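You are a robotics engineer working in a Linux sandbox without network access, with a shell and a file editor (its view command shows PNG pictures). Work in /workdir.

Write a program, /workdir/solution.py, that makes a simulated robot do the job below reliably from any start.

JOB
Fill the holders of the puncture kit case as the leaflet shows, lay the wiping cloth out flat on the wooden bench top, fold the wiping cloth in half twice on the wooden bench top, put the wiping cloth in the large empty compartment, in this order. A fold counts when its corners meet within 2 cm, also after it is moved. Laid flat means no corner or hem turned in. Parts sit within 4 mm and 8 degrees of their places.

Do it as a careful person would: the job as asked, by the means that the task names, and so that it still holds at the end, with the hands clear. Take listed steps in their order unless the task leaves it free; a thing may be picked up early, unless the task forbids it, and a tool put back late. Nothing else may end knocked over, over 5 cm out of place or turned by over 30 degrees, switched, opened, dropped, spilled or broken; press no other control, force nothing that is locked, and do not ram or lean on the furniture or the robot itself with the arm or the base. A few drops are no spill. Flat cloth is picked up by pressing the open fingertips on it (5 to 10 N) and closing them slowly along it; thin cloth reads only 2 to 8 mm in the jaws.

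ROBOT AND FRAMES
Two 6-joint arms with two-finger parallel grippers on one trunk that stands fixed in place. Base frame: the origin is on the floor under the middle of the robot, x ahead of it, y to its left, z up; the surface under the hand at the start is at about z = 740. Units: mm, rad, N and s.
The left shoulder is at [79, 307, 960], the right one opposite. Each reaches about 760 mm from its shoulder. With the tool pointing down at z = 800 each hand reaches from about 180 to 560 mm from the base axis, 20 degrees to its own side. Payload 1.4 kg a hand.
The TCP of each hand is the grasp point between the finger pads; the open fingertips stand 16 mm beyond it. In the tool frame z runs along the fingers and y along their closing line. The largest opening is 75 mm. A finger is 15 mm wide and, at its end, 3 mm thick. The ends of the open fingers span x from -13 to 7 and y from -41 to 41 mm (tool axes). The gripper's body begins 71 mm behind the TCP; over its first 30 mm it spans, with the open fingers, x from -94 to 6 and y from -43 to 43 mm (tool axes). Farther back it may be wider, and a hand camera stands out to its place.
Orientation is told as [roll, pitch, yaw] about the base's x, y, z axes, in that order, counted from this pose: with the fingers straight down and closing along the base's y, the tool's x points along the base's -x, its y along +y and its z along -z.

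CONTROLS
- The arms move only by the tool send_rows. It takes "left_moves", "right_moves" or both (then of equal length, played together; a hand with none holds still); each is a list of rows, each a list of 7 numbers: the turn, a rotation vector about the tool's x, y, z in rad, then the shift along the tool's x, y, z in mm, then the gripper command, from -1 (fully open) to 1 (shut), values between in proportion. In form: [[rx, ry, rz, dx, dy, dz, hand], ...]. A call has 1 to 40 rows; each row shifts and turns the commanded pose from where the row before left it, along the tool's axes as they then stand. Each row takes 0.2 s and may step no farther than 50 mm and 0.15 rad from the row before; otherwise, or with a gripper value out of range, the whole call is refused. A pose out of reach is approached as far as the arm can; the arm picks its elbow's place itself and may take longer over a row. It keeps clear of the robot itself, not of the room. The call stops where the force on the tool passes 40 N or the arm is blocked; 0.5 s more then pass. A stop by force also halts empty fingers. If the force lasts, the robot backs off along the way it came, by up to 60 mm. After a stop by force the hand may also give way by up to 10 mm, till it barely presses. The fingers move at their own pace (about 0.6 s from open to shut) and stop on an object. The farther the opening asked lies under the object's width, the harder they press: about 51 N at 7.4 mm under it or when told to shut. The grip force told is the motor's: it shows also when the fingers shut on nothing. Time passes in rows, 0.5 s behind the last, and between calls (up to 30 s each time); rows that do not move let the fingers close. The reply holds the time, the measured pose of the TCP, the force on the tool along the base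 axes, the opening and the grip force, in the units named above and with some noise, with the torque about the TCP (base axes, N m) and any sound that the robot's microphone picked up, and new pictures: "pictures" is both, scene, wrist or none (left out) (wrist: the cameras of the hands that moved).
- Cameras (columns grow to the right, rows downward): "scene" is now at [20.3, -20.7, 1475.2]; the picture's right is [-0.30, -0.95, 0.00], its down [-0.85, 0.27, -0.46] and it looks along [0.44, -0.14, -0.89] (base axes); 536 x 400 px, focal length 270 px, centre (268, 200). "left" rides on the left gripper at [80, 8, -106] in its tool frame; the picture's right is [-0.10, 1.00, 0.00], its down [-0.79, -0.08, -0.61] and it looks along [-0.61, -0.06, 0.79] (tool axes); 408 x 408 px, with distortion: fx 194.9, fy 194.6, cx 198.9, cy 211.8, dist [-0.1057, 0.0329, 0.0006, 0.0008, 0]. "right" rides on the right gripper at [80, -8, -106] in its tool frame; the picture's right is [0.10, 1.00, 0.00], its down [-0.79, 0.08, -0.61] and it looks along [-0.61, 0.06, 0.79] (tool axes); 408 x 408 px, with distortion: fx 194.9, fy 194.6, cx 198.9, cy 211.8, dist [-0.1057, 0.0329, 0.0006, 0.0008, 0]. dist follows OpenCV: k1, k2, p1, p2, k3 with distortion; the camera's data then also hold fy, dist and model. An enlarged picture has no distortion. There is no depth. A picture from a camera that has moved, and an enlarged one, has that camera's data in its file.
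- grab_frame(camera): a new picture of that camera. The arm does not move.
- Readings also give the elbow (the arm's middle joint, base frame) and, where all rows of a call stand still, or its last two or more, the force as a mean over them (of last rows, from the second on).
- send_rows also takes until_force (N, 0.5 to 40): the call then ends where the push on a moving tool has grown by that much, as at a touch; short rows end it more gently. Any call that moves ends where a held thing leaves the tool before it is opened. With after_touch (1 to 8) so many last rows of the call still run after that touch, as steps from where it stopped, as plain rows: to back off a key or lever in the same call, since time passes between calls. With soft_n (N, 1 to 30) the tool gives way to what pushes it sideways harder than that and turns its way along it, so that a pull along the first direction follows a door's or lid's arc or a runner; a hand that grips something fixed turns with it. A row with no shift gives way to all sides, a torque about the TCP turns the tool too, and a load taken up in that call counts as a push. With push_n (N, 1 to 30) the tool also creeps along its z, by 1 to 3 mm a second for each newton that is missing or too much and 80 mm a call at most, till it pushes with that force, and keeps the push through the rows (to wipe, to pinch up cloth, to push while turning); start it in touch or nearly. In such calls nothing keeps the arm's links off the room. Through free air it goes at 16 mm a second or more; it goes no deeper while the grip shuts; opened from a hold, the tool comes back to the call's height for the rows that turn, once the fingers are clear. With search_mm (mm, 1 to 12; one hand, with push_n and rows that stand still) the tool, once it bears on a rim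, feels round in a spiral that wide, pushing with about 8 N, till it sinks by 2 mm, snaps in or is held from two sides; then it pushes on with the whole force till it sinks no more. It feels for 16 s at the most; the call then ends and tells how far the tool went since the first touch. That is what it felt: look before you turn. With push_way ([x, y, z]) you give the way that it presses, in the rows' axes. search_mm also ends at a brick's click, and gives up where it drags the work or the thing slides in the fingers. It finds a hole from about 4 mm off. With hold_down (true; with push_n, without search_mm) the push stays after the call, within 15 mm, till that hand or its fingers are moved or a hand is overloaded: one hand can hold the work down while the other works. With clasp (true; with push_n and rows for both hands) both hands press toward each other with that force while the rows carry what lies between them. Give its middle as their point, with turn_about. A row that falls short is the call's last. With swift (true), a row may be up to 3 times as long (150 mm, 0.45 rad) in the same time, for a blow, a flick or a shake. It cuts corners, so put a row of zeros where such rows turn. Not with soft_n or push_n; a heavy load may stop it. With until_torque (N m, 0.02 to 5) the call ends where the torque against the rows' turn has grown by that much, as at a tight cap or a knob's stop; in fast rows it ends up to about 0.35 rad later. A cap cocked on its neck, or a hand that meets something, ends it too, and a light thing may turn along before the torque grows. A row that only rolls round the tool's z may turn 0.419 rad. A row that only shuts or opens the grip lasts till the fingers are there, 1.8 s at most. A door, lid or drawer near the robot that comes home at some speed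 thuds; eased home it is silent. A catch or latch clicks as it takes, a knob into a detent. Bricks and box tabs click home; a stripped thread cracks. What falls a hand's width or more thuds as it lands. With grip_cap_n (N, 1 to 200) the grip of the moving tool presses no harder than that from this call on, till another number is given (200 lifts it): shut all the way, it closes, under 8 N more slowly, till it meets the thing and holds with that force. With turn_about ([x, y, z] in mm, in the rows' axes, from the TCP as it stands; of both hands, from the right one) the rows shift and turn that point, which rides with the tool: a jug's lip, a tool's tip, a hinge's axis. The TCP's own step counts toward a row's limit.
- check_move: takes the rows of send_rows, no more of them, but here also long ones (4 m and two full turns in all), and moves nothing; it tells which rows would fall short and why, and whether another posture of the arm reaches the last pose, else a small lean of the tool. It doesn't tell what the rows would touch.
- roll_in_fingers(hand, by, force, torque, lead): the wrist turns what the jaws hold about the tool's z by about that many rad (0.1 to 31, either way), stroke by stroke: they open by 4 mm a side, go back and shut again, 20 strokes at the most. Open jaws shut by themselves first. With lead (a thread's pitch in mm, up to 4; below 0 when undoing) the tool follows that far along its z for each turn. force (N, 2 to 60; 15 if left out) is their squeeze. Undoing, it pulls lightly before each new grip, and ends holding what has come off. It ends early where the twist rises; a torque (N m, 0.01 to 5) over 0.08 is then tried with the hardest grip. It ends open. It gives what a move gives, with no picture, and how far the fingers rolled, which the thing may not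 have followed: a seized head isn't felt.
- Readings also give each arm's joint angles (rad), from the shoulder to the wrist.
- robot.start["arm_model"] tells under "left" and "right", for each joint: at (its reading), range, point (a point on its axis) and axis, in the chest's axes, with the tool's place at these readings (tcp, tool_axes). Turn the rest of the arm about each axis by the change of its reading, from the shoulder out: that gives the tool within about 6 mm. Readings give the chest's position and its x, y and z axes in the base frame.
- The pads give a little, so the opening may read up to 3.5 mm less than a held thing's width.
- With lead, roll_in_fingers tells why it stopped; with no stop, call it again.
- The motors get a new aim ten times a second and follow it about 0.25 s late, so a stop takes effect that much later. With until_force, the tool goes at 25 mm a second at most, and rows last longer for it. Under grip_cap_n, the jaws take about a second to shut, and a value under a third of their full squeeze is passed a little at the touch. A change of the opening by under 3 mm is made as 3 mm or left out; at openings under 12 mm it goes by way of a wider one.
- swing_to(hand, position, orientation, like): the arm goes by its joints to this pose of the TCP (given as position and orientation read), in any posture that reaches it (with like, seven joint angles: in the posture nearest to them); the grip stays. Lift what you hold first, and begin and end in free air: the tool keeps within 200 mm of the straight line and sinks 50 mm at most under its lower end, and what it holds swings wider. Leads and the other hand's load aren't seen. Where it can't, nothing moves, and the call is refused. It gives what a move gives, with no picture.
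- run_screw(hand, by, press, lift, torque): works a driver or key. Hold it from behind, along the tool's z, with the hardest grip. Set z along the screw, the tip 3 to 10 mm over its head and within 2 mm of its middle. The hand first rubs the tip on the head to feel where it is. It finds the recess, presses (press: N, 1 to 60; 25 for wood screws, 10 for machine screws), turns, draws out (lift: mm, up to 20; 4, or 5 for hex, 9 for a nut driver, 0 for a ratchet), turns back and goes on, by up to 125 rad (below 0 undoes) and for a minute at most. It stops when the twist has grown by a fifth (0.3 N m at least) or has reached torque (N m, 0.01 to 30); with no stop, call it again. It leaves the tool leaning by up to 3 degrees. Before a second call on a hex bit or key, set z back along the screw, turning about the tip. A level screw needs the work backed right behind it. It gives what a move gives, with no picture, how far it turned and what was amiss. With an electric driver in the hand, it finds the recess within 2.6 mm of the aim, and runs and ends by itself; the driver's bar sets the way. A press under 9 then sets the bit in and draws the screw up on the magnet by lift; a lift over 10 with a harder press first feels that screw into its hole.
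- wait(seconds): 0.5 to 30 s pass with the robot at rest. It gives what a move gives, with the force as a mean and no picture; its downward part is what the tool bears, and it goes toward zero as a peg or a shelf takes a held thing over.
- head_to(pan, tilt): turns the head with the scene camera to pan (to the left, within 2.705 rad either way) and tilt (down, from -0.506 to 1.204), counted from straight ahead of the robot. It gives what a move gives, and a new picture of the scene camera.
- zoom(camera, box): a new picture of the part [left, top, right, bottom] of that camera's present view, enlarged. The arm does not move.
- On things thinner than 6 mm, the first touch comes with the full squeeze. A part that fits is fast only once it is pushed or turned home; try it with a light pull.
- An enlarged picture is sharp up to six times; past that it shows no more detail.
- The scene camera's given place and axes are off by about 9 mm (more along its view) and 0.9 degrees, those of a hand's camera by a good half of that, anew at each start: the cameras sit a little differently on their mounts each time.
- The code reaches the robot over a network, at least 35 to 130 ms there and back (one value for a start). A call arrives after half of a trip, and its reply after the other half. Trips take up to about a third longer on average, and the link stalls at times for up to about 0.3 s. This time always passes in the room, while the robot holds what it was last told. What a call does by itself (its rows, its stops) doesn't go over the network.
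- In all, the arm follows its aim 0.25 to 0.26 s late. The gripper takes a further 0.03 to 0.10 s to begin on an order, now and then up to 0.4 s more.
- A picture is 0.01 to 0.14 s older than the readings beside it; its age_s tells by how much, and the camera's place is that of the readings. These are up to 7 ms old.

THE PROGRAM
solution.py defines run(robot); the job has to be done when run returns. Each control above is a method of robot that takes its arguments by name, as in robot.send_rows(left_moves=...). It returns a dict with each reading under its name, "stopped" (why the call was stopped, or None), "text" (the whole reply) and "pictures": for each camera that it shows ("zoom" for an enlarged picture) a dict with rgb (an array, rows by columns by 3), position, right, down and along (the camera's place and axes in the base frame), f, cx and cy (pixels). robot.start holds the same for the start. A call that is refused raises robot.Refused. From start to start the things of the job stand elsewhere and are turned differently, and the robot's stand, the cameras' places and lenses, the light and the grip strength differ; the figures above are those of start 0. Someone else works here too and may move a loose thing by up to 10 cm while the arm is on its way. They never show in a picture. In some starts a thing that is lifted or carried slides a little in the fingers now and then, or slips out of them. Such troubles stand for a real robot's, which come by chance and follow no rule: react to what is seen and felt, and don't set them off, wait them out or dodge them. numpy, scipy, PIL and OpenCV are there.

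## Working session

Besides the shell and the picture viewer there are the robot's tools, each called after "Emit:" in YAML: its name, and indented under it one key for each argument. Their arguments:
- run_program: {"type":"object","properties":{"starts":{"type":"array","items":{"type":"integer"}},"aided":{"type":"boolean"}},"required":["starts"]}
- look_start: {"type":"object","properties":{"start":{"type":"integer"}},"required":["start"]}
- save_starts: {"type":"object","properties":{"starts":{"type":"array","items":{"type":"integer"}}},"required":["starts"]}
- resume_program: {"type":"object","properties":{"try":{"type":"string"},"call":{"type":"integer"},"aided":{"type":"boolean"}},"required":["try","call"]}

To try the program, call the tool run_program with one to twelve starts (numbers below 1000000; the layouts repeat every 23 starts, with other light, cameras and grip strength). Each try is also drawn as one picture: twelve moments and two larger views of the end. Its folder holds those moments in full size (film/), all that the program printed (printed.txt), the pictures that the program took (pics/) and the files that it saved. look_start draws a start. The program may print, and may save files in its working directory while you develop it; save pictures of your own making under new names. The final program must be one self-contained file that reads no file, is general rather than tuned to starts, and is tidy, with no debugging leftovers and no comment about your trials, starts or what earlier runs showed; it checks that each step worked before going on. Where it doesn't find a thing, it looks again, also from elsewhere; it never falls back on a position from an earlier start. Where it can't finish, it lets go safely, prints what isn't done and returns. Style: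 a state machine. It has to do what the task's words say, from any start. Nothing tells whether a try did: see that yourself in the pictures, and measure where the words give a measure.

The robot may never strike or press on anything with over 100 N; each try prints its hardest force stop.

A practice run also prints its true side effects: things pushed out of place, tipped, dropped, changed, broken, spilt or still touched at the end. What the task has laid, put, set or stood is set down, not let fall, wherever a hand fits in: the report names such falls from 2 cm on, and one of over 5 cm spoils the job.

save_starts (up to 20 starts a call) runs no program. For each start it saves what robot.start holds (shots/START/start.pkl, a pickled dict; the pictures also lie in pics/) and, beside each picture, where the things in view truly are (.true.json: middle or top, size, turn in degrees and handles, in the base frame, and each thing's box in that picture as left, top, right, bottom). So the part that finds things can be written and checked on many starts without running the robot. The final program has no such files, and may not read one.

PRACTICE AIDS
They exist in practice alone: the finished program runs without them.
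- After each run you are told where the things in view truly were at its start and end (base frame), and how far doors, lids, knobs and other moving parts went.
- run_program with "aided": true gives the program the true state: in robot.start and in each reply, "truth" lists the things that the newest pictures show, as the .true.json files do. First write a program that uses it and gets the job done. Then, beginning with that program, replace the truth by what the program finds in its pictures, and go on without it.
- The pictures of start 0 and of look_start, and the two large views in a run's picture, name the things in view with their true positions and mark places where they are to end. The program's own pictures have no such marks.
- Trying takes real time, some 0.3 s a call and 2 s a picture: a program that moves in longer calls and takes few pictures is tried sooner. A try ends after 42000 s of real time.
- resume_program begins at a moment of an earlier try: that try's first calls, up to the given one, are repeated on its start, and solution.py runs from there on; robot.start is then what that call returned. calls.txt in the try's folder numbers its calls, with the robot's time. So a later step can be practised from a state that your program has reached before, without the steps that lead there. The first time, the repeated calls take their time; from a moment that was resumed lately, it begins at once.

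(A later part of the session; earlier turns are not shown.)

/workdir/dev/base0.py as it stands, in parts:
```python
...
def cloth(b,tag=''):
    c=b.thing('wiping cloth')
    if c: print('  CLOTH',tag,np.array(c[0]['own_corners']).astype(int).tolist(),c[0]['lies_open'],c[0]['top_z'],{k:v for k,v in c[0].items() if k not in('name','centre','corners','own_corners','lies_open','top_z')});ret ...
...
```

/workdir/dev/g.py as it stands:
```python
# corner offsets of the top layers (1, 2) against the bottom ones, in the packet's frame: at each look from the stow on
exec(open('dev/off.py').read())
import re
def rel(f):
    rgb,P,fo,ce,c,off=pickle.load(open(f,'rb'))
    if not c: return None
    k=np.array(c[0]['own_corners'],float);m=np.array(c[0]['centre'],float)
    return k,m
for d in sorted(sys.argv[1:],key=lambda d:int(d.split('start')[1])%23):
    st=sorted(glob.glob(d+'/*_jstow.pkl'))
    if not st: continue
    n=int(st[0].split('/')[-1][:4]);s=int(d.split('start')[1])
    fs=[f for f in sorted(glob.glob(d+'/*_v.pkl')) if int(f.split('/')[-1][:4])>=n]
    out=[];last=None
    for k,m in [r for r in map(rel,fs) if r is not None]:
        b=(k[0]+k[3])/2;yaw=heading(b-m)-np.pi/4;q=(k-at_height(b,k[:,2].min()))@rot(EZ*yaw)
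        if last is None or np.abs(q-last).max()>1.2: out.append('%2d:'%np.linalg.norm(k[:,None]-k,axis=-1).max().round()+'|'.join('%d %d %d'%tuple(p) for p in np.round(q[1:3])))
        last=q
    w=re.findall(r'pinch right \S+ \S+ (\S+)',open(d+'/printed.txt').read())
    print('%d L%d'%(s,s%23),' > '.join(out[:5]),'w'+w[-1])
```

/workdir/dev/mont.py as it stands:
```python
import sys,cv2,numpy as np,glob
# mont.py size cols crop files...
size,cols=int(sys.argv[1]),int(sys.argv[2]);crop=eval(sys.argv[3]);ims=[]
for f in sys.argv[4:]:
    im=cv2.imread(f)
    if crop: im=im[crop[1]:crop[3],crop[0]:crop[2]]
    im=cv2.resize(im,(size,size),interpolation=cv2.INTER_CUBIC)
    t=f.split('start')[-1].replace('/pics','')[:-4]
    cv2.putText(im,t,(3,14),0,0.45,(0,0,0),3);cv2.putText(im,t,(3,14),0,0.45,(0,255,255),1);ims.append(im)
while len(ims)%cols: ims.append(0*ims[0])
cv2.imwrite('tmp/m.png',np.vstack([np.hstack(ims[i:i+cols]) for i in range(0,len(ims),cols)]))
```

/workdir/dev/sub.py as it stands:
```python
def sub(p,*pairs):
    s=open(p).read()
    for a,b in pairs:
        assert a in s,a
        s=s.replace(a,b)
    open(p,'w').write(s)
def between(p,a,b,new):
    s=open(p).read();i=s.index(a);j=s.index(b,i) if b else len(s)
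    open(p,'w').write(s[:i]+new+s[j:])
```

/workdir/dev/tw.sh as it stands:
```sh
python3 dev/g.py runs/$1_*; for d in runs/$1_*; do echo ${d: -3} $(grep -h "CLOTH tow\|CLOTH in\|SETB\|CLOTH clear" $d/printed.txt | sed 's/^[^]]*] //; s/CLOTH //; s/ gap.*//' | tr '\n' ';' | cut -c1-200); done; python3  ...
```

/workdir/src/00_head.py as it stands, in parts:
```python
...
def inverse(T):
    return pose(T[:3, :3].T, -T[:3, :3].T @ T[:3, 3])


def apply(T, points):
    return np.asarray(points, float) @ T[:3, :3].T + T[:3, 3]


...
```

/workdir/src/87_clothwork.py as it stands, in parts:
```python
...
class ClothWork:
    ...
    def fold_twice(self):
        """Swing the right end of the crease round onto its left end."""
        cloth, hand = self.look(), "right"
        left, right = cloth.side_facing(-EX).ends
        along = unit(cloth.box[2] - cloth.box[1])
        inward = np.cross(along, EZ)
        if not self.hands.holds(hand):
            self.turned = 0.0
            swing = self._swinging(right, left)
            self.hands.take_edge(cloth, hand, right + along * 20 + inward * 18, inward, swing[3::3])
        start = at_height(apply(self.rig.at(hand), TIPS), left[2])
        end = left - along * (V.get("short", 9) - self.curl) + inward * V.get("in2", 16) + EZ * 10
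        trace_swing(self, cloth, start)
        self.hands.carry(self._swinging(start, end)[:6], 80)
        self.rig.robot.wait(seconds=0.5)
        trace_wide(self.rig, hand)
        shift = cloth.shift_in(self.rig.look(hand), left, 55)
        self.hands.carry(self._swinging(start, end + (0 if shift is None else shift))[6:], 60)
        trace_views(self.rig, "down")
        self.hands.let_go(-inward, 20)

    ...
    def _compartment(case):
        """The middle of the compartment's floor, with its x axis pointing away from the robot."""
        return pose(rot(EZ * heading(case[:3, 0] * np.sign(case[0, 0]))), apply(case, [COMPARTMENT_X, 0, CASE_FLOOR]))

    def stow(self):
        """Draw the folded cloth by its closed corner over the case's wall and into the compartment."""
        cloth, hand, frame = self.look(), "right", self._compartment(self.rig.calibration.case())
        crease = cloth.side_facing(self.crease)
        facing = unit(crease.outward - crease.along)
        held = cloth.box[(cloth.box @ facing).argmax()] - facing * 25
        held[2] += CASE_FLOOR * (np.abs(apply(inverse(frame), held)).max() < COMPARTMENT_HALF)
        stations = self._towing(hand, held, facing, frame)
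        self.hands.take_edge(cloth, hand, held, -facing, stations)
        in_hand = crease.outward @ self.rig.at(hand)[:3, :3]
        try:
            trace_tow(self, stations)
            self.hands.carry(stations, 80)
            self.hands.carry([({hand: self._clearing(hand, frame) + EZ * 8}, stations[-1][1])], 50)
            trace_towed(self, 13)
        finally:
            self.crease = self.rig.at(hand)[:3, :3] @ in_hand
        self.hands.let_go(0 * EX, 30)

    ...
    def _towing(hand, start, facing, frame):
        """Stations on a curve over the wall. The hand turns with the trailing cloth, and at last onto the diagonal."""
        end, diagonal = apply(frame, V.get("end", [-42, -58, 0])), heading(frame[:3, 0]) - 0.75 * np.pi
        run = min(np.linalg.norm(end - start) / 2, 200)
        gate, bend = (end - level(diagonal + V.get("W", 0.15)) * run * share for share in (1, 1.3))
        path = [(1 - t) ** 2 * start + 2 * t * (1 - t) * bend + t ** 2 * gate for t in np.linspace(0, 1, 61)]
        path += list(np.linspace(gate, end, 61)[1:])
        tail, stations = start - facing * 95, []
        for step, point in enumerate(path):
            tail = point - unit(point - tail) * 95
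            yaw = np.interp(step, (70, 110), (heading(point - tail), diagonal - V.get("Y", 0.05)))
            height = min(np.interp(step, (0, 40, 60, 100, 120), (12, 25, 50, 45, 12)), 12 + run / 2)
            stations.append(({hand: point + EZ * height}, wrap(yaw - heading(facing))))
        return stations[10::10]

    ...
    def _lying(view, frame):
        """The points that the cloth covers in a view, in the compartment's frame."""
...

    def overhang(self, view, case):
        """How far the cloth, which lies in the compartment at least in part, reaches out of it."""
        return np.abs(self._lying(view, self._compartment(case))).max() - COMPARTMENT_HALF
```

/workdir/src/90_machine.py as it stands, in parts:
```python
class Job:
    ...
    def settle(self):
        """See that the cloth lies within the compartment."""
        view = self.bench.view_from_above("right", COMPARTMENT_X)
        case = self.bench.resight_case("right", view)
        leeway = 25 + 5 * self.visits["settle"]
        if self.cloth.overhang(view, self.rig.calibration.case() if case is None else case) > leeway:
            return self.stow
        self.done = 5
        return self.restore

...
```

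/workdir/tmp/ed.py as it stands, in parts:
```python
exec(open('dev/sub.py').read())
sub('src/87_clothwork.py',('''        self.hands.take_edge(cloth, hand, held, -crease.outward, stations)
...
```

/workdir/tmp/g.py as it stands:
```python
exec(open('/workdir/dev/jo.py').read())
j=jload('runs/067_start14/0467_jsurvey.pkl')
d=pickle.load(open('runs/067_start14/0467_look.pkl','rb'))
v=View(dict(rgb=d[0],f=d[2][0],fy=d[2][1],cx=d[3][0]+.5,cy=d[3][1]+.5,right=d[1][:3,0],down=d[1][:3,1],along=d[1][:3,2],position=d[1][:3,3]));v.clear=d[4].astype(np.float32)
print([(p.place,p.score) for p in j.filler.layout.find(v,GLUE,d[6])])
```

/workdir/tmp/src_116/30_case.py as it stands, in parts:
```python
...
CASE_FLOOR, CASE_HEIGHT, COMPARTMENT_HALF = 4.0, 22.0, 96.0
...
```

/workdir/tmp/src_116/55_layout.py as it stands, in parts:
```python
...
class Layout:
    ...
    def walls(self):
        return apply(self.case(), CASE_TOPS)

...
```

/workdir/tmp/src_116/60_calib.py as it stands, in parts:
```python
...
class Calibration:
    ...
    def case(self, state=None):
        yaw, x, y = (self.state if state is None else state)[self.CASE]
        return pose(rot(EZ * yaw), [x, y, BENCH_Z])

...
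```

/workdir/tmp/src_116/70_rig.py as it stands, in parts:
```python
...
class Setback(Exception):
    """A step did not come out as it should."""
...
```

Emit:
run_program:
  starts: [150,152,153,156,157,159,161,162,163,167,170,172]
  aided: true

```text
start 150: the program ran to its end; ended at 294 s after 219 calls; force stops 0; side effects: none; picture: runs/125_start150/film.png
truly, at the start (base frame, mm): puncture kit case middle [449.0, -153.0, 751.0], turned -73.0 degrees; tyre lever middle [380.0, 193.0, 755.0], turned -90.0 degrees; tyre lever middle [380.0, 103.0, 755.0], turned -90.0 degrees; gas cartridge middle [380.0, 147.0, 760.0], turned -90.0 degrees; gas cartridge middle [380.0, 57.0, 760.0], turned -90.0 degrees; patch tin middle [250.0, 64.0, 760.0], turned -90.0 degrees; spoke key middle [250.0, 134.0, 757.0], turned -90.0 degrees; glue bottle middle [257.0, 246.0, 753.0], turned 180.0 degrees; wiping cloth middle [610.0, 206.0, 755.0], its own corners [[632.0, 230.0, 741.0], [674.0, 159.0, 741.0], [527.0, 148.0, 743.0], [554.0, 328.0, 741.0]], 30% lying open; wooden bench top top [590.0, -300.0, 740.0], turned -90.0 degrees; large empty compartment top [541.0, -125.0, 744.0], turned -73.0 degrees; puncture parts board middle [320.0, 125.0, 746.0], turned -90.0 degrees
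truly, at the end (base frame, mm): puncture kit case middle [409.0, -563.0, 751.0], turned -73.0 degrees; tyre lever middle [380.0, 193.0, 755.0], turned -90.0 degrees; tyre lever middle [380.0, 103.0, 755.0], turned -90.0 degrees; gas cartridge middle [380.0, 147.0, 760.0], turned -90.0 degrees; gas cartridge middle [380.0, 57.0, 760.0], turned -90.0 degrees; patch tin middle [250.0, 64.0, 760.0], turned -90.0 degrees; spoke key middle [250.0, 134.0, 757.0], turned -90.0 degrees; glue bottle middle [257.0, 246.0, 753.0], turned 180.0 degrees; wiping cloth middle [523.0, -560.0, 750.0], its own corners [[576.0, -485.0, 748.0], [573.0, -493.0, 756.0], [578.0, -489.0, 761.0], [577.0, -488.0, 745.0]], 25% lying open; wooden bench top top [590.0, -300.0, 740.0], turned -90.0 degrees; large empty compartment top [500.0, -534.0, 744.0], turned -73.0 degrees; puncture parts board middle [320.0, 125.0, 746.0], turned -90.0 degrees

start 152: the program ran to its end; ended at 307 s after 223 calls; force stops 0; side effects: none; picture: runs/125_start152/film.png
truly, at the start (base frame, mm): puncture kit case middle [474.0, -106.0, 751.0], turned -79.0 degrees; tyre lever middle [464.0, 243.0, 755.0], turned -94.0 degrees; tyre lever middle [458.0, 154.0, 755.0], turned -94.0 degrees; gas cartridge middle [427.0, 200.0, 760.0], turned 79.0 degrees; gas cartridge middle [455.0, 108.0, 760.0], turned -94.0 degrees; patch tin middle [362.0, 126.0, 760.0], turned 83.0 degrees; spoke key middle [330.0, 193.0, 757.0], turned -94.0 degrees; glue bottle middle [318.0, 270.0, 775.0], turned 12.0 degrees; wiping cloth middle [653.0, 198.0, 759.0], its own corners [[687.0, 237.0, 744.0], [715.0, 177.0, 741.0], [569.0, 144.0, 741.0], [565.0, 292.0, 741.0]], 27% lying open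; wooden bench top top [640.0, -250.0, 740.0], turned -90.0 degrees; large empty compartment top [568.0, -87.0, 744.0], turned -79.0 degrees; puncture parts board middle [399.0, 179.0, 746.0], turned -94.0 degrees
truly, at the end (base frame, mm): puncture kit case middle [386.0, -501.0, 751.0], turned -78.0 degrees; tyre lever middle [464.0, 243.0, 755.0], turned -94.0 degrees; tyre lever middle [458.0, 154.0, 755.0], turned -94.0 degrees; gas cartridge middle [427.0, 200.0, 760.0], turned 79.0 degrees; gas cartridge middle [455.0, 108.0, 760.0], turned -94.0 degrees; patch tin middle [362.0, 126.0, 760.0], turned 83.0 degrees; spoke key middle [330.0, 193.0, 757.0], turned -94.0 degrees; glue bottle middle [318.0, 270.0, 775.0], turned 12.0 degrees; wiping cloth middle [500.0, -489.0, 748.0], its own corners [[553.0, -414.0, 747.0], [548.0, -426.0, 758.0], [557.0, -420.0, 763.0], [552.0, -416.0, 745.0]], 26% lying open; wooden bench top top [640.0, -250.0, 740.0], turned -90.0 degrees; large empty compartment top [480.0, -481.0, 744.0], turned -78.0 degrees; puncture parts board middle [399.0, 179.0, 746.0], turned -94.0 degrees

start 153: the program ran to its end; ended at 317 s after 235 calls; force stops 0; side effects: none; picture: runs/125_start153/film.png
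truly, at the start (base frame, mm): puncture kit case middle [509.0, -108.0, 751.0], turned -105.0 degrees; tyre lever middle [374.0, 264.0, 755.0], turned 142.0 degrees; tyre lever middle [443.0, 142.0, 755.0], turned -92.0 degrees; gas cartridge middle [387.0, 181.0, 760.0], turned -98.0 degrees; gas cartridge middle [442.0, 96.0, 760.0], turned -92.0 degrees; patch tin middle [312.0, 108.0, 760.0], turned -92.0 degrees; spoke key middle [303.0, 165.0, 757.0], turned 83.0 degrees; glue bottle middle [297.0, 261.0, 775.0], turned 48.0 degrees; wiping cloth middle [696.0, 203.0, 757.0], its own corners [[736.0, 236.0, 745.0], [761.0, 156.0, 741.0], [597.0, 145.0, 743.0], [656.0, 317.0, 742.0]], 29% lying open; wooden bench top top [640.0, -250.0, 740.0], turned -90.0 degrees; large empty compartment top [602.0, -132.0, 744.0], turned -105.0 degrees; puncture parts board middle [384.0, 166.0, 746.0], turned -92.0 degrees
truly, at the end (base frame, mm): puncture kit case middle [396.0, -520.0, 751.0], turned -104.0 degrees; tyre lever middle [374.0, 264.0, 755.0], turned 142.0 degrees; tyre lever middle [443.0, 142.0, 755.0], turned -92.0 degrees; gas cartridge middle [387.0, 180.0, 760.0], turned -98.0 degrees; gas cartridge middle [442.0, 96.0, 760.0], turned -92.0 degrees; patch tin middle [312.0, 108.0, 760.0], turned -92.0 degrees; spoke key middle [303.0, 165.0, 757.0], turned 83.0 degrees; glue bottle middle [297.0, 261.0, 775.0], turned 48.0 degrees; wiping cloth middle [500.0, -551.0, 751.0], its own corners [[565.0, -491.0, 747.0], [565.0, -496.0, 756.0], [570.0, -496.0, 760.0], [566.0, -494.0, 745.0]], 25% lying open; wooden bench top top [640.0, -250.0, 740.0], turned -90.0 degrees; large empty compartment top [489.0, -543.0, 744.0], turned -104.0 degrees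; puncture parts board middle [384.0, 166.0, 746.0], turned -92.0 degrees

start 156: the program ran to its end; ended at 323 s after 238 calls; force stops 0; side effects: none; picture: runs/125_start156/film.png
truly, at the start (base frame, mm): puncture kit case middle [446.0, -235.0, 751.0], turned 96.0 degrees; tyre lever middle [417.0, 121.0, 751.0], turned -80.0 degrees; tyre lever middle [401.0, -4.0, 755.0], turned -90.0 degrees; gas cartridge middle [401.0, 40.0, 760.0], turned -90.0 degrees; gas cartridge middle [416.0, -50.0, 760.0], turned -89.0 degrees; patch tin middle [280.0, -66.0, 760.0], turned 153.0 degrees; spoke key middle [314.0, 18.0, 757.0], turned -87.0 degrees; glue bottle middle [291.0, 154.0, 753.0], turned 1.0 degrees; wiping cloth middle [609.0, 126.0, 755.0], its own corners [[681.0, 136.0, 741.0], [662.0, 65.0, 741.0], [499.0, 109.0, 743.0], [626.0, 236.0, 727.0]], 30% lying open; large empty compartment top [350.0, -246.0, 744.0], turned 96.0 degrees; torch middle [439.0, 594.0, 970.0], turned 1.0 degrees; puncture parts board middle [341.0, 18.0, 746.0], turned -90.0 degrees
truly, at the end (base frame, mm): puncture kit case middle [415.0, -639.0, 751.0], turned 98.0 degrees; tyre lever middle [417.0, 121.0, 751.0], turned -80.0 degrees; tyre lever middle [401.0, -4.0, 755.0], turned -90.0 degrees; gas cartridge middle [401.0, 40.0, 760.0], turned -90.0 degrees; gas cartridge middle [416.0, -50.0, 760.0], turned -89.0 degrees; patch tin middle [280.0, -66.0, 760.0], turned 153.0 degrees; spoke key middle [314.0, 18.0, 757.0], turned -87.0 degrees; wiping cloth middle [341.0, -657.0, 748.0], its own corners [[393.0, -580.0, 748.0], [400.0, -589.0, 751.0], [403.0, -586.0, 754.0], [401.0, -589.0, 745.0]], 26% lying open; wooden bench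 top top [590.0, -400.0, 740.0], turned -90.0 degrees; large empty compartment top [320.0, -652.0, 744.0], turned 98.0 degrees

start 157: the program ran to its end; ended at 322 s after 230 calls; force stops 0; side effects: none; picture: runs/125_start157/film.png
truly, at the start (base frame, mm): puncture kit case middle [405.0, -140.0, 751.0], turned -102.0 degrees; tyre lever middle [398.0, 185.0, 755.0], turned -89.0 degrees; tyre lever middle [399.0, 95.0, 755.0], turned -89.0 degrees; gas cartridge middle [398.0, 139.0, 760.0], turned -89.0 degrees; gas cartridge middle [399.0, 49.0, 760.0], turned -89.0 degrees; patch tin middle [279.0, 52.0, 760.0], turned 15.0 degrees; spoke key middle [268.0, 125.0, 757.0], turned -89.0 degrees; glue bottle middle [298.0, 195.0, 775.0], turned -83.0 degrees; wiping cloth middle [598.0, 155.0, 759.0], its own corners [[633.0, 175.0, 741.0], [656.0, 104.0, 741.0], [521.0, 88.0, 744.0], [564.0, 282.0, 741.0]], 30% lying open; wooden bench top top [590.0, -300.0, 740.0], turned -90.0 degrees; large empty compartment top [499.0, -160.0, 744.0], turned -102.0 degrees; torch middle [439.0, 694.0, 970.0], turned 1.0 degrees; puncture parts board middle [339.0, 117.0, 746.0], turned -89.0 degrees
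truly, at the end (base frame, mm): puncture kit case middle [405.0, -559.0, 751.0], turned -102.0 degrees; tyre lever middle [398.0, 185.0, 755.0], turned -89.0 degrees; tyre lever middle [399.0, 95.0, 755.0], turned -89.0 degrees; gas cartridge middle [398.0, 139.0, 760.0], turned -89.0 degrees; gas cartridge middle [399.0, 49.0, 760.0], turned -89.0 degrees; patch tin middle [279.0, 52.0, 760.0], turned 15.0 degrees; spoke key middle [268.0, 125.0, 757.0], turned -89.0 degrees; glue bottle middle [298.0, 195.0, 775.0], turned -83.0 degrees; wiping cloth middle [512.0, -588.0, 751.0], its own corners [[573.0, -522.0, 748.0], [569.0, -532.0, 757.0], [580.0, -529.0, 762.0], [574.0, -525.0, 745.0]], 25% lying open; wooden bench top top [590.0, -300.0, 740.0], turned -90.0 degrees; large empty compartment top [499.0, -579.0, 744.0], turned -102.0 degrees; puncture parts board middle [339.0, 117.0, 746.0], turned -89.0 degrees

start 159: the program ran to its end; ended at 256 s after 189 calls; force stops 0; side effects: none; picture: runs/125_start159/film.png
truly, at the start (base frame, mm): puncture kit case middle [356.0, -215.0, 751.0], turned -87.0 degrees; tyre lever middle [309.0, 179.0, 754.0], turned 17.0 degrees; tyre lever middle [309.0, 54.0, 755.0], turned -95.0 degrees; gas cartridge middle [313.0, 97.0, 760.0], turned -95.0 degrees; gas cartridge middle [338.0, 3.0, 760.0], turned -101.0 degrees; patch tin middle [177.0, 26.0, 760.0], turned -95.0 degrees; spoke key middle [198.0, 103.0, 757.0], turned 41.0 degrees; glue bottle middle [225.0, 152.0, 775.0], turned -173.0 degrees; wiping cloth middle [576.0, 206.0, 759.0], its own corners [[622.0, 229.0, 741.0], [639.0, 157.0, 741.0], [488.0, 156.0, 744.0], [541.0, 276.0, 692.0]], 26% lying open; wooden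 bench top top [540.0, -350.0, 740.0], turned -90.0 degrees; large empty compartment top [452.0, -210.0, 744.0], turned -87.0 degrees; puncture parts board middle [251.0, 80.0, 746.0], turned -95.0 degrees
truly, at the end (base frame, mm): puncture kit case middle [406.0, -577.0, 751.0], turned -86.0 degrees; tyre lever middle [309.0, 179.0, 754.0], turned 17.0 degrees; tyre lever middle [309.0, 54.0, 755.0], turned -95.0 degrees; gas cartridge middle [313.0, 97.0, 760.0], turned -95.0 degrees; gas cartridge middle [338.0, 3.0, 760.0], turned -100.0 degrees; patch tin middle [177.0, 26.0, 760.0], turned -95.0 degrees; spoke key middle [198.0, 103.0, 757.0], turned 41.0 degrees; glue bottle middle [225.0, 152.0, 775.0], turned -173.0 degrees; wiping cloth middle [514.0, -592.0, 748.0], its own corners [[577.0, -525.0, 747.0], [572.0, -530.0, 756.0], [581.0, -528.0, 760.0], [577.0, -527.0, 745.0]], 25% lying open; wooden bench top top [540.0, -350.0, 740.0], turned -90.0 degrees; large empty compartment top [502.0, -571.0, 744.0], turned -86.0 degrees

start 161: the program ran to its end; ended at 272 s after 196 calls; force stops 0; side effects: none; picture: runs/125_start161/film.png
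truly, at the start (base frame, mm): puncture kit case middle [422.0, -237.0, 751.0], turned -80.0 degrees; tyre lever middle [430.0, 115.0, 754.0], turned -154.0 degrees; tyre lever middle [375.0, 1.0, 755.0], turned -99.0 degrees; gas cartridge middle [381.0, 44.0, 760.0], turned -99.0 degrees; gas cartridge middle [368.0, -45.0, 760.0], turned -99.0 degrees; patch tin middle [240.0, -18.0, 760.0], turned -99.0 degrees; spoke key middle [251.0, 51.0, 757.0], turned -99.0 degrees; glue bottle middle [305.0, 110.0, 775.0], turned -87.0 degrees; wiping cloth middle [620.0, 58.0, 755.0], its own corners [[685.0, 81.0, 741.0], [686.0, 8.0, 741.0], [523.0, 1.0, 743.0], [595.0, 186.0, 741.0]], 31% lying open; large empty compartment top [516.0, -221.0, 744.0], turned -80.0 degrees; torch middle [439.0, 594.0, 970.0], turned 1.0 degrees; puncture parts board middle [319.0, 31.0, 746.0], turned -99.0 degrees
truly, at the end (base frame, mm): puncture kit case middle [412.0, -655.0, 751.0], turned -79.0 degrees; tyre lever middle [430.0, 115.0, 754.0], turned -154.0 degrees; tyre lever middle [375.0, 1.0, 755.0], turned -99.0 degrees; gas cartridge middle [381.0, 44.0, 760.0], turned -99.0 degrees; gas cartridge middle [368.0, -45.0, 760.0], turned -99.0 degrees; patch tin middle [240.0, -18.0, 760.0], turned -99.0 degrees; spoke key middle [251.0, 51.0, 757.0], turned -99.0 degrees; glue bottle middle [305.0, 110.0, 775.0], turned -87.0 degrees; wiping cloth middle [510.0, -637.0, 748.0], its own corners [[542.0, -548.0, 748.0], [546.0, -554.0, 752.0], [551.0, -556.0, 753.0], [543.0, -549.0, 745.0]], 27% lying open; wooden bench top top [590.0, -400.0, 740.0], turned -90.0 degrees; large empty compartment top [506.0, -636.0, 744.0], turned -79.0 degrees

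start 162: the program ran to its end; ended at 288 s after 210 calls; force stops 0; side effects: none; picture: runs/125_start162/film.png
truly, at the start (base frame, mm): puncture kit case middle [389.0, -122.0, 751.0], turned 118.0 degrees; tyre lever middle [337.0, 268.0, 755.0], turned -74.0 degrees; tyre lever middle [330.0, 153.0, 755.0], turned -90.0 degrees; gas cartridge middle [330.0, 197.0, 760.0], turned -90.0 degrees; gas cartridge middle [330.0, 107.0, 760.0], turned -90.0 degrees; patch tin middle [200.0, 114.0, 760.0], turned -90.0 degrees; spoke key middle [200.0, 184.0, 757.0], turned -90.0 degrees; glue bottle middle [225.0, 242.0, 775.0], turned -52.0 degrees; wiping cloth middle [610.0, 237.0, 761.0], its own corners [[646.0, 266.0, 741.0], [678.0, 196.0, 741.0], [530.0, 184.0, 741.0], [574.0, 355.0, 741.0]], 32% lying open; wooden bench top top [540.0, -250.0, 740.0], turned -90.0 degrees; large empty compartment top [304.0, -167.0, 744.0], turned 118.0 degrees; puncture parts board middle [270.0, 175.0, 746.0], turned -90.0 degrees
truly, at the end (base frame, mm): puncture kit case middle [400.0, -540.0, 751.0], turned 119.0 degrees; tyre lever middle [330.0, 153.0, 755.0], turned -90.0 degrees; gas cartridge middle [330.0, 197.0, 760.0], turned -90.0 degrees; gas cartridge middle [330.0, 107.0, 760.0], turned -90.0 degrees; patch tin middle [200.0, 114.0, 760.0], turned -90.0 degrees; wiping cloth middle [332.0, -588.0, 748.0], its own corners [[359.0, -501.0, 746.0], [353.0, -502.0, 756.0], [359.0, -505.0, 761.0], [360.0, -502.0, 745.0]], 26% lying open; wooden bench top top [540.0, -250.0, 740.0], turned -90.0 degrees; large empty compartment top [316.0, -586.0, 744.0], turned 119.0 degrees; puncture parts board middle [270.0, 175.0,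 746.0], turned -90.0 degrees

start 163: the program ran to its end; ended at 311 s after 221 calls; force stops 0; side effects: none; picture: runs/125_start163/film.png
truly, at the start (base frame, mm): puncture kit case middle [339.0, -52.0, 751.0], turned -91.0 degrees; tyre lever middle [395.0, 105.0, 755.0], turned -90.0 degrees; tyre lever middle [330.0, 153.0, 755.0], turned -90.0 degrees; gas cartridge middle [330.0, 197.0, 760.0], turned -90.0 degrees; gas cartridge middle [284.0, 100.0, 760.0], turned -61.0 degrees; patch tin middle [349.0, 258.0, 760.0], turned -45.0 degrees; spoke key middle [248.0, 238.0, 757.0], turned 10.0 degrees; glue bottle middle [182.0, 129.0, 775.0], turned -170.0 degrees; wiping cloth middle [555.0, 296.0, 757.0], its own corners [[578.0, 324.0, 744.0], [626.0, 273.0, 741.0], [494.0, 244.0, 741.0], [462.0, 387.0, 739.0]], 27% lying open; wooden bench top top [540.0, -250.0, 740.0], turned -90.0 degrees; large empty compartment top [435.0, -54.0, 744.0], turned -91.0 degrees; puncture parts board middle [270.0, 175.0, 746.0], turned -90.0 degrees
truly, at the end (base frame, mm): puncture kit case middle [405.0, -474.0, 751.0], turned -91.0 degrees; tyre lever middle [395.0, 105.0, 755.0], turned -90.0 degrees; tyre lever middle [330.0, 153.0, 755.0], turned -90.0 degrees; gas cartridge middle [330.0, 197.0, 760.0], turned -90.0 degrees; gas cartridge middle [284.0, 100.0, 760.0], turned -61.0 degrees; patch tin middle [349.0, 258.0, 760.0], turned -45.0 degrees; spoke key middle [248.0, 238.0, 757.0], turned 10.0 degrees; glue bottle middle [182.0, 129.0, 775.0], turned -170.0 degrees; wiping cloth middle [517.0, -489.0, 748.0], its own corners [[583.0, -424.0, 747.0], [578.0, -429.0, 757.0], [584.0, -432.0, 760.0], [583.0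, -427.0, 745.0]], 26% lying open; wooden bench top top [540.0, -250.0, 740.0], turned -90.0 degrees; large empty compartment top [501.0, -475.0, 744.0], turned -91.0 degrees; puncture parts board middle [270.0, 175.0, 746.0], turned -90.0 degrees

start 167: the program ran to its end; ended at 264 s after 203 calls; force stops 0; side effects: none; picture: runs/125_start167/film.png
truly, at the start (base frame, mm): puncture kit case middle [453.0, -196.0, 751.0], turned -105.0 degrees; tyre lever middle [475.0, 170.0, 754.0], turned -110.0 degrees; tyre lever middle [439.0, 48.0, 755.0], turned -89.0 degrees; gas cartridge middle [438.0, 92.0, 760.0], turned -89.0 degrees; gas cartridge middle [484.0, -6.0, 760.0], turned -105.0 degrees; patch tin middle [310.0, 6.0, 760.0], turned -89.0 degrees; spoke key middle [308.0, 76.0, 757.0], turned -89.0 degrees; glue bottle middle [342.0, 152.0, 775.0], turned -35.0 degrees; wiping cloth middle [689.0, 132.0, 756.0], its own corners [[745.0, 161.0, 741.0], [758.0, 89.0, 741.0], [627.0, 53.0, 743.0], [675.0, 258.0, 741.0]], 32% lying open; wooden bench top top [640.0, -350.0, 740.0], turned -90.0 degrees; large empty compartment top [546.0, -220.0, 744.0], turned -105.0 degrees; torch middle [489.0, 644.0, 970.0], turned 1.0 degrees; puncture parts board middle [378.0, 69.0, 746.0], turned -89.0 degrees
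truly, at the end (base frame, mm): puncture kit case middle [405.0, -614.0, 751.0], turned -103.0 degrees; tyre lever middle [475.0, 170.0, 754.0], turned -110.0 degrees; tyre lever middle [439.0, 48.0, 755.0], turned -89.0 degrees; gas cartridge middle [438.0, 92.0, 760.0], turned -89.0 degrees; gas cartridge middle [484.0, -6.0, 760.0], turned -105.0 degrees; patch tin middle [310.0, 7.0, 760.0], turned -89.0 degrees; spoke key middle [308.0, 76.0, 757.0], turned -89.0 degrees; glue bottle middle [342.0, 152.0, 775.0], turned -35.0 degrees; wiping cloth middle [502.0, -671.0, 749.0], its own corners [[587.0, -636.0, 747.0], [587.0, -639.0, 754.0], [589.0, -642.0, 755.0], [584.0, -639.0, 745.0]], 25% lying open; wooden bench top top [640.0, -350.0, 740.0], turned -90.0 degrees; large empty compartment top [499.0, -636.0, 744.0], turned -103.0 degrees

start 170: the program ran to its end; ended at 270 s after 194 calls; force stops 0; side effects: none; picture: runs/125_start170/film.png
truly, at the start (base frame, mm): puncture kit case middle [404.0, -262.0, 751.0], turned -75.0 degrees; tyre lever middle [338.0, 110.0, 755.0], turned -113.0 degrees; tyre lever middle [380.0, 3.0, 755.0], turned -90.0 degrees; gas cartridge middle [520.0, 53.0, 751.0], turned -37.0 degrees; gas cartridge middle [355.0, -43.0, 760.0], turned 90.0 degrees; patch tin middle [266.0, -28.0, 760.0], turned -91.0 degrees; spoke key middle [451.0, -41.0, 755.0], turned -16.0 degrees; glue bottle middle [238.0, 167.0, 753.0], turned 0.0 degrees; wiping cloth middle [643.0, 116.0, 757.0], its own corners [[665.0, 154.0, 741.0], [726.0, 106.0, 741.0], [583.0, 24.0, 742.0], [556.0, 221.0, 741.0]], 31% lying open; wooden bench top top [590.0, -400.0, 740.0], turned -90.0 degrees; large empty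 compartment top [497.0, -237.0, 744.0], turned -75.0 degrees; torch middle [439.0, 594.0, 970.0], turned 1.0 degrees; puncture parts board middle [320.0, 25.0, 746.0], turned -90.0 degrees
truly, at the end (base frame, mm): puncture kit case middle [409.0, -655.0, 751.0], turned -72.0 degrees; tyre lever middle [338.0, 110.0, 755.0], turned -113.0 degrees; tyre lever middle [380.0, 3.0, 755.0], turned -90.0 degrees; gas cartridge middle [474.0, 87.0, 751.0], turned -36.0 degrees; gas cartridge middle [355.0, -43.0, 760.0], turned 90.0 degrees; patch tin middle [266.0, -28.0, 760.0], turned -91.0 degrees; spoke key middle [451.0, -41.0, 755.0], turned -16.0 degrees; glue bottle middle [238.0, 167.0, 753.0], turned 0.0 degrees; wiping cloth middle [525.0, -652.0, 750.0], its own corners [[582.0, -580.0, 748.0], [585.0, -581.0, 749.0], [587.0, -584.0, 759.0], [580.0, -582.0, 745.0]], 25% lying open; wooden bench top top [590.0, -400.0, 740.0], turned -90.0 degrees; large empty compartment top [500.0, -626.0, 744.0], turned -72.0 degrees

start 172: the program ran to its end; ended at 333 s after 248 calls; force stops 0; side effects: none; picture: runs/125_start172/film.png
truly, at the start (base frame, mm): puncture kit case middle [453.0, -28.0, 751.0], turned -99.0 degrees; tyre lever middle [367.0, 325.0, 754.0], turned -34.0 degrees; tyre lever middle [385.0, 202.0, 755.0], turned -93.0 degrees; gas cartridge middle [387.0, 245.0, 760.0], turned -93.0 degrees; gas cartridge middle [383.0, 155.0, 760.0], turned -93.0 degrees; patch tin middle [268.0, 177.0, 760.0], turned 42.0 degrees; spoke key middle [289.0, 240.0, 757.0], turned 93.0 degrees; glue bottle middle [291.0, 293.0, 775.0], turned -9.0 degrees; wiping cloth middle [601.0, 311.0, 757.0], its own corners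 [[632.0, 347.0, 745.0], [666.0, 295.0, 741.0], [518.0, 282.0, 741.0], [532.0, 416.0, 741.0]], 28% lying open; wooden bench top top [590.0, -200.0, 740.0], turned -90.0 degrees; large empty compartment top [547.0, -44.0, 744.0], turned -99.0 degrees; puncture parts board middle [326.0, 226.0, 746.0], turned -93.0 degrees
truly, at the end (base frame, mm): puncture kit case middle [405.0, -442.0, 751.0], turned -99.0 degrees; tyre lever middle [367.0, 325.0, 754.0], turned -34.0 degrees; tyre lever middle [385.0, 202.0, 755.0], turned -93.0 degrees; gas cartridge middle [387.0, 245.0, 760.0], turned -93.0 degrees; gas cartridge middle [383.0, 155.0, 760.0], turned -93.0 degrees; patch tin middle [268.0, 177.0, 760.0], turned 42.0 degrees; spoke key middle [289.0, 240.0, 757.0], turned 93.0 degrees; glue bottle middle [291.0, 293.0, 775.0], turned -9.0 degrees; wiping cloth middle [490.0, -454.0, 748.0], its own corners [[550.0, -390.0, 747.0], [545.0, -386.0, 757.0], [550.0, -392.0, 761.0], [551.0, -389.0, 745.0]], 26% lying open; wooden bench top top [590.0, -200.0, 740.0], turned -90.0 degrees; large empty compartment top [500.0, -458.0, 744.0], turned -99.0 degrees; puncture parts board middle [326.0, 226.0, 746.0], turned -93.0 degrees
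```

```bash
cd /workdir && bash dev/tw.sh 125
```

```text
161 L0 14:3 -7 6|8 -10 7 > 13:1 -7 7|4 -10 8 w3.3
162 L1 14:-3 6 10|4 1 13 > 17:-6 2 11|-3 -4 16 w3.5
163 L2 15:1 0 10|7 -2 13 > 16:-4 -3 12|1 -6 15 w3.7
167 L6 15:3 2 8|8 2 11 > 15:-1 -1 11|2 -4 15 > 12:2 -1 9|5 -3 10 w4.9
170 L9 13:5 0 4|9 -2 5 > 16:2 -1 10|5 -3 15 > 16:4 0 4|6 -4 14 w4.6
172 L11 15:-4 5 11|3 2 14 > 16:-7 4 12|-1 -2 16 > 16:-5 4 12|-1 -2 16 w5.3
150 L12 17:-3 -4 11|5 1 16 > 15:-8 -4 8|0 -2 15 > 16:-4 -6 11|1 -3 16 w4.0
152 L14 17:-7 -7 12|8 -4 14 > 19:-6 -10 13|4 -6 18 w4.2
153 L15 18:3 0 10|9 3 14 > 16:0 -4 12|6 -3 15 w4.6
156 L18 26:11 0 8|15 4 11 > 14:2 -5 6|6 -3 9 w4.8
157 L19 20:-3 -7 12|11 -2 16 > 18:-5 -9 12|5 -6 17 > 18:-5 -8 12|6 -6 17 w4.0
159 L21 16:-7 -5 11|8 -1 14 > 15:-5 -4 11|3 -1 15 w4.0
150 in 107 31 -22;clear -38 -56; 99 34; 22;tow 13 tip -53 -66 12 turn -7 top 39;in 110 13 -32;
152 in 100 24 -7;clear -40 -53; 86 60; 9;tow 13 tip -42 -58 9 turn -13 top 26;in 95 19 -12;
153 in 90 10 3;clear -40 -54; 74 65; 3;tow 13 tip -39 -55 10 turn 7 top 28;in 85 8 -3;
156 in 92 21 -5;clear -37 -52; 80 70; 3;tow 13 tip -38 -55 10 turn -1 top 26;in 94 20 -10;
157 in 97 15 0;clear -39 -53; 77 62; 3;tow 13 tip -39 -54 10 turn 14 top 31;in 91 12 -5;
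159 in 92 16 -13;clear -41 -54; 91 46; 14;tow 13 tip -50 -63 9 turn -2 top 29;in 94 10 -22;
161 in 90 0 10;clear -37 -51; 50 89; 12;tow 13 tip -42 -59 10 turn 13 top 33;in 83 0 -1;
162 in 85 20 -10;clear -39 -54; 76 58; 3;tow 13 tip -39 -54 8 turn -2 top 27;in 81 11 -8;
163 in 91 17 -7;clear -41 -53; 81 59; 4;tow 13 tip -42 -54 7 turn 2 top 27;in 85 13 -13;
167 in 113 31 -20;clear -40 -57; 106 24; 25;tow 13 tip -58 -69 11 turn -13 top 42;in 112 11 -32;
170 in 113 36 -24;clear -38 -53; 98 24; 21;tow 13 tip -56 -63 8 turn -16 top 39;in 126 12 -38;SETBACK the cloth is out of reach;in 117 10 -34;
172 in 95 -12 18;clear -39 -51; 37 77; 3;tow 13 tip -40 -51 10 turn 21 top 31;in 94 -9 3;
```

View /workdir/tmp/m.png

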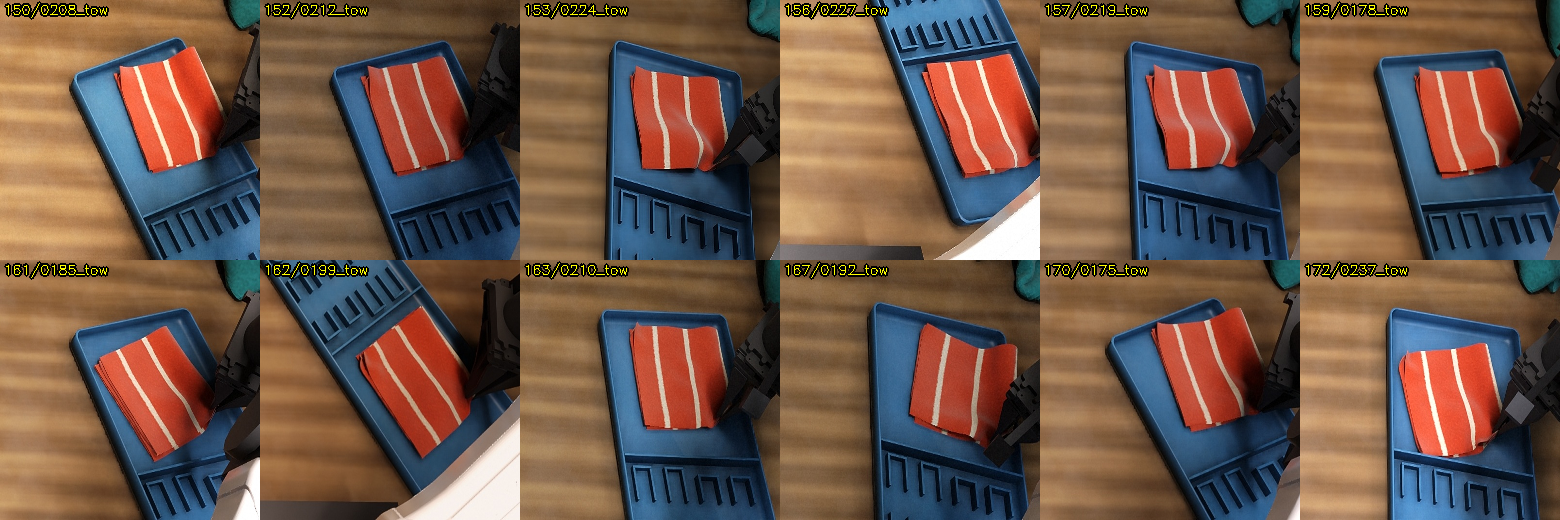

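```bash
cd /workdir && sed -i 's/V.get("end", \[-42, -58, 0\])/[-48, -53, 0]/; s/V.get("W", 0.15)/V.get("W", 0.17)/; s/V.get("short", 9)/V.get("short", 7.5)/' src/87_clothwork.py; grep -n -i -B7 -A3 "stop" runs/124_start153/printed.txt | grep -v "^.*'stop'" | tail -22 | cut -c1-200; grep -A8 "STATE settle" runs/125_start170/printed.txt | cut -c1-160 | head -20
```

```text
2-[3 0s] STATE find_case
3-  ~[4 2s] lag left [-0.11  0.23  0.09 -1.21  0.13  1.74] [-1.4 -0.6 -1.7] [] None
4-  ~[5 4s] lag right [ 0.03  0.06  0.05 -1.22  0.53  0.9 ] [ 1.   1.6 -0.5] [] None
--
447-  ~[346 454s] lag right [ 0.48  0.15 -0.13  0.63 -2.07 -0.41] [ 0.4 -1.1  0.4] [] None
448-[347 454s] shift_in [-3.78 -1.36  0.05  1.91] 1.19
449-  ~[348 455s] lag right [ 0.26  0.03 -0.07 -0.71  0.45 -7.2 ] [ 2.2 -0.6  4.4] [] None
450-  ~[349 456s] lag right [ 0.26  0.03 -0.07 -0.67  0.56 -6.7 ] [ 1.4 -0.9  7.1] [] None
451-  ~[349 456s] ease [-0.23 -0.07 -8.76] 0.28
452-  ~[350 457s] lag right [  0.46   0.04  -0.02  -1.36   0.9  -13.32] [ 1.5 -1.4 11.3] [] None
453-  ~[351 458s] lag right [  0.    -1.69   0.01  -7.46   1.5  -26.67] [-0.5  1.9 14.4] [] None
454:[353 461s] NOTE send_rows stopped in row 8 (right hand): the force on the tool passed its limit at 72 N (the readings are from after the stop); the commanded pose is now the measured one
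455:  ~[353 461s] lag right [  2.21  -1.73  -0.3   -9.42 -14.28 -12.26] [-3.4  2.8  1.2] ['grip_cap_n'] stopped in row 8 (right hand): the force on the tool passed its limit at 72 N (the readings are 
456-  ~[354 462s] lag right [  1.65  -1.74  -0.08  -8.31 -12.27 -11.12] [ 1.6 -5.7  6. ] ['grip_cap_n'] None
457-  ~[355 463s] lag right [ 0.84  0.99  0.08  3.77 -5.03  4.41] [ 2.8 -2.8 -0.6] [] None
458-[355 463s] pinch right -0.74 0.08 0.0
[179 253s] STATE settle
  ~[180 255s] lag right [ 0.04  0.33 -0.01 -0.72 -2.33  3.52] [-0.9  0.3 -0.2] [] None
[181 255s] sight right 0.99 0.26 [-0.17  0.11 -0.   -0.09 -0.21 -0.46]
[181 255s] CLOTH 14 u 18.0 0.25 top 41 
[181 255s] CLOTH gap 15 -1 2 8|2 1 9|3 -2 19|-4 0 5
[181 255s] CLOTH in 126 12 -38
[181 255s] STATE stow
  ~[182 257s] lag right [ 0.14  0.03  0.31  0.24 -0.52  0.96] [ 4.7 -5.7  1.3] [] None
[183 257s] sight right 1.0 0.37 [-0.14  0.13 -0.03 -0.19 -0.46  0.4 ]
--
[187 261s] STATE settle
  ~[188 264s] lag right [-0.04 -0.5  -0.12 -0.98  2.11 -1.97] [-3.1  1.8 -0.8] [] None
[189 264s] sight right 0.99 0.45 [-0.17  0.1  -0.02 -0.29 -0.16 -0.83]
[189 264s] CLOTH 14 u 17.9 0.25 top 41 
[189 264s] CLOTH gap 15 -1 2 8|2 1 9|3 -2 19|-4 0 5
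[189 264s] CLOTH in 117 10 -34
[189 264s] STATE restore
  ~[190 267s] lag right [ 0.02 -0.32  0.02 -1.57  0.07 -2.84] [ 1.1 -1.2  1.3] [] None
[193 269s] CLOTH 9 u 19.4 0.25 top 41 
```

```bash
cd /workdir && python3 - <<'E'
exec(open('dev/sub.py').read())
sub('src/87_clothwork.py',('''        held[2] += CASE_FLOOR * (np.abs(apply(inverse(frame), held)).max() < COMPARTMENT_HALF)
''','''        off_wall = np.abs(apply(inverse(frame), np.linspace(held, held + facing * 38, 5))).max(1) - COMPARTMENT_HALF - 2
        if np.abs(off_wall).min() < 14:
            raise Setback("the case's wall leaves no room to take the cloth's corner")
        held[2] += CASE_FLOOR * (off_wall[0] < 0)
'''))
between('src/87_clothwork.py','    def overhang(',None,'''    def stowed(self, view, case, leeway):
        """Whether the cloth has come in over the walls. Its leading corners may lean on the walls ahead of it."""
        points = self._lying(view, self._compartment(case))
        return max(points.max(), -points.min() - 25) < COMPARTMENT_HALF + leeway
''')
sub('src/90_machine.py',('leeway = 25 + 5 * self.visits["settle"]','leeway = 10 + 2 * self.visits["settle"]'),
 ('if self.cloth.overhang(view, self.rig.calibration.case() if case is None else case) > leeway:','if not self.cloth.stowed(view, self.rig.calibration.case() if case is None else case, leeway):'))
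E
dev/j.sh "pics=1,nofill=1,stop='restore',slip=(4,5,7,8,9,10)"
```

```text
(no output)
```

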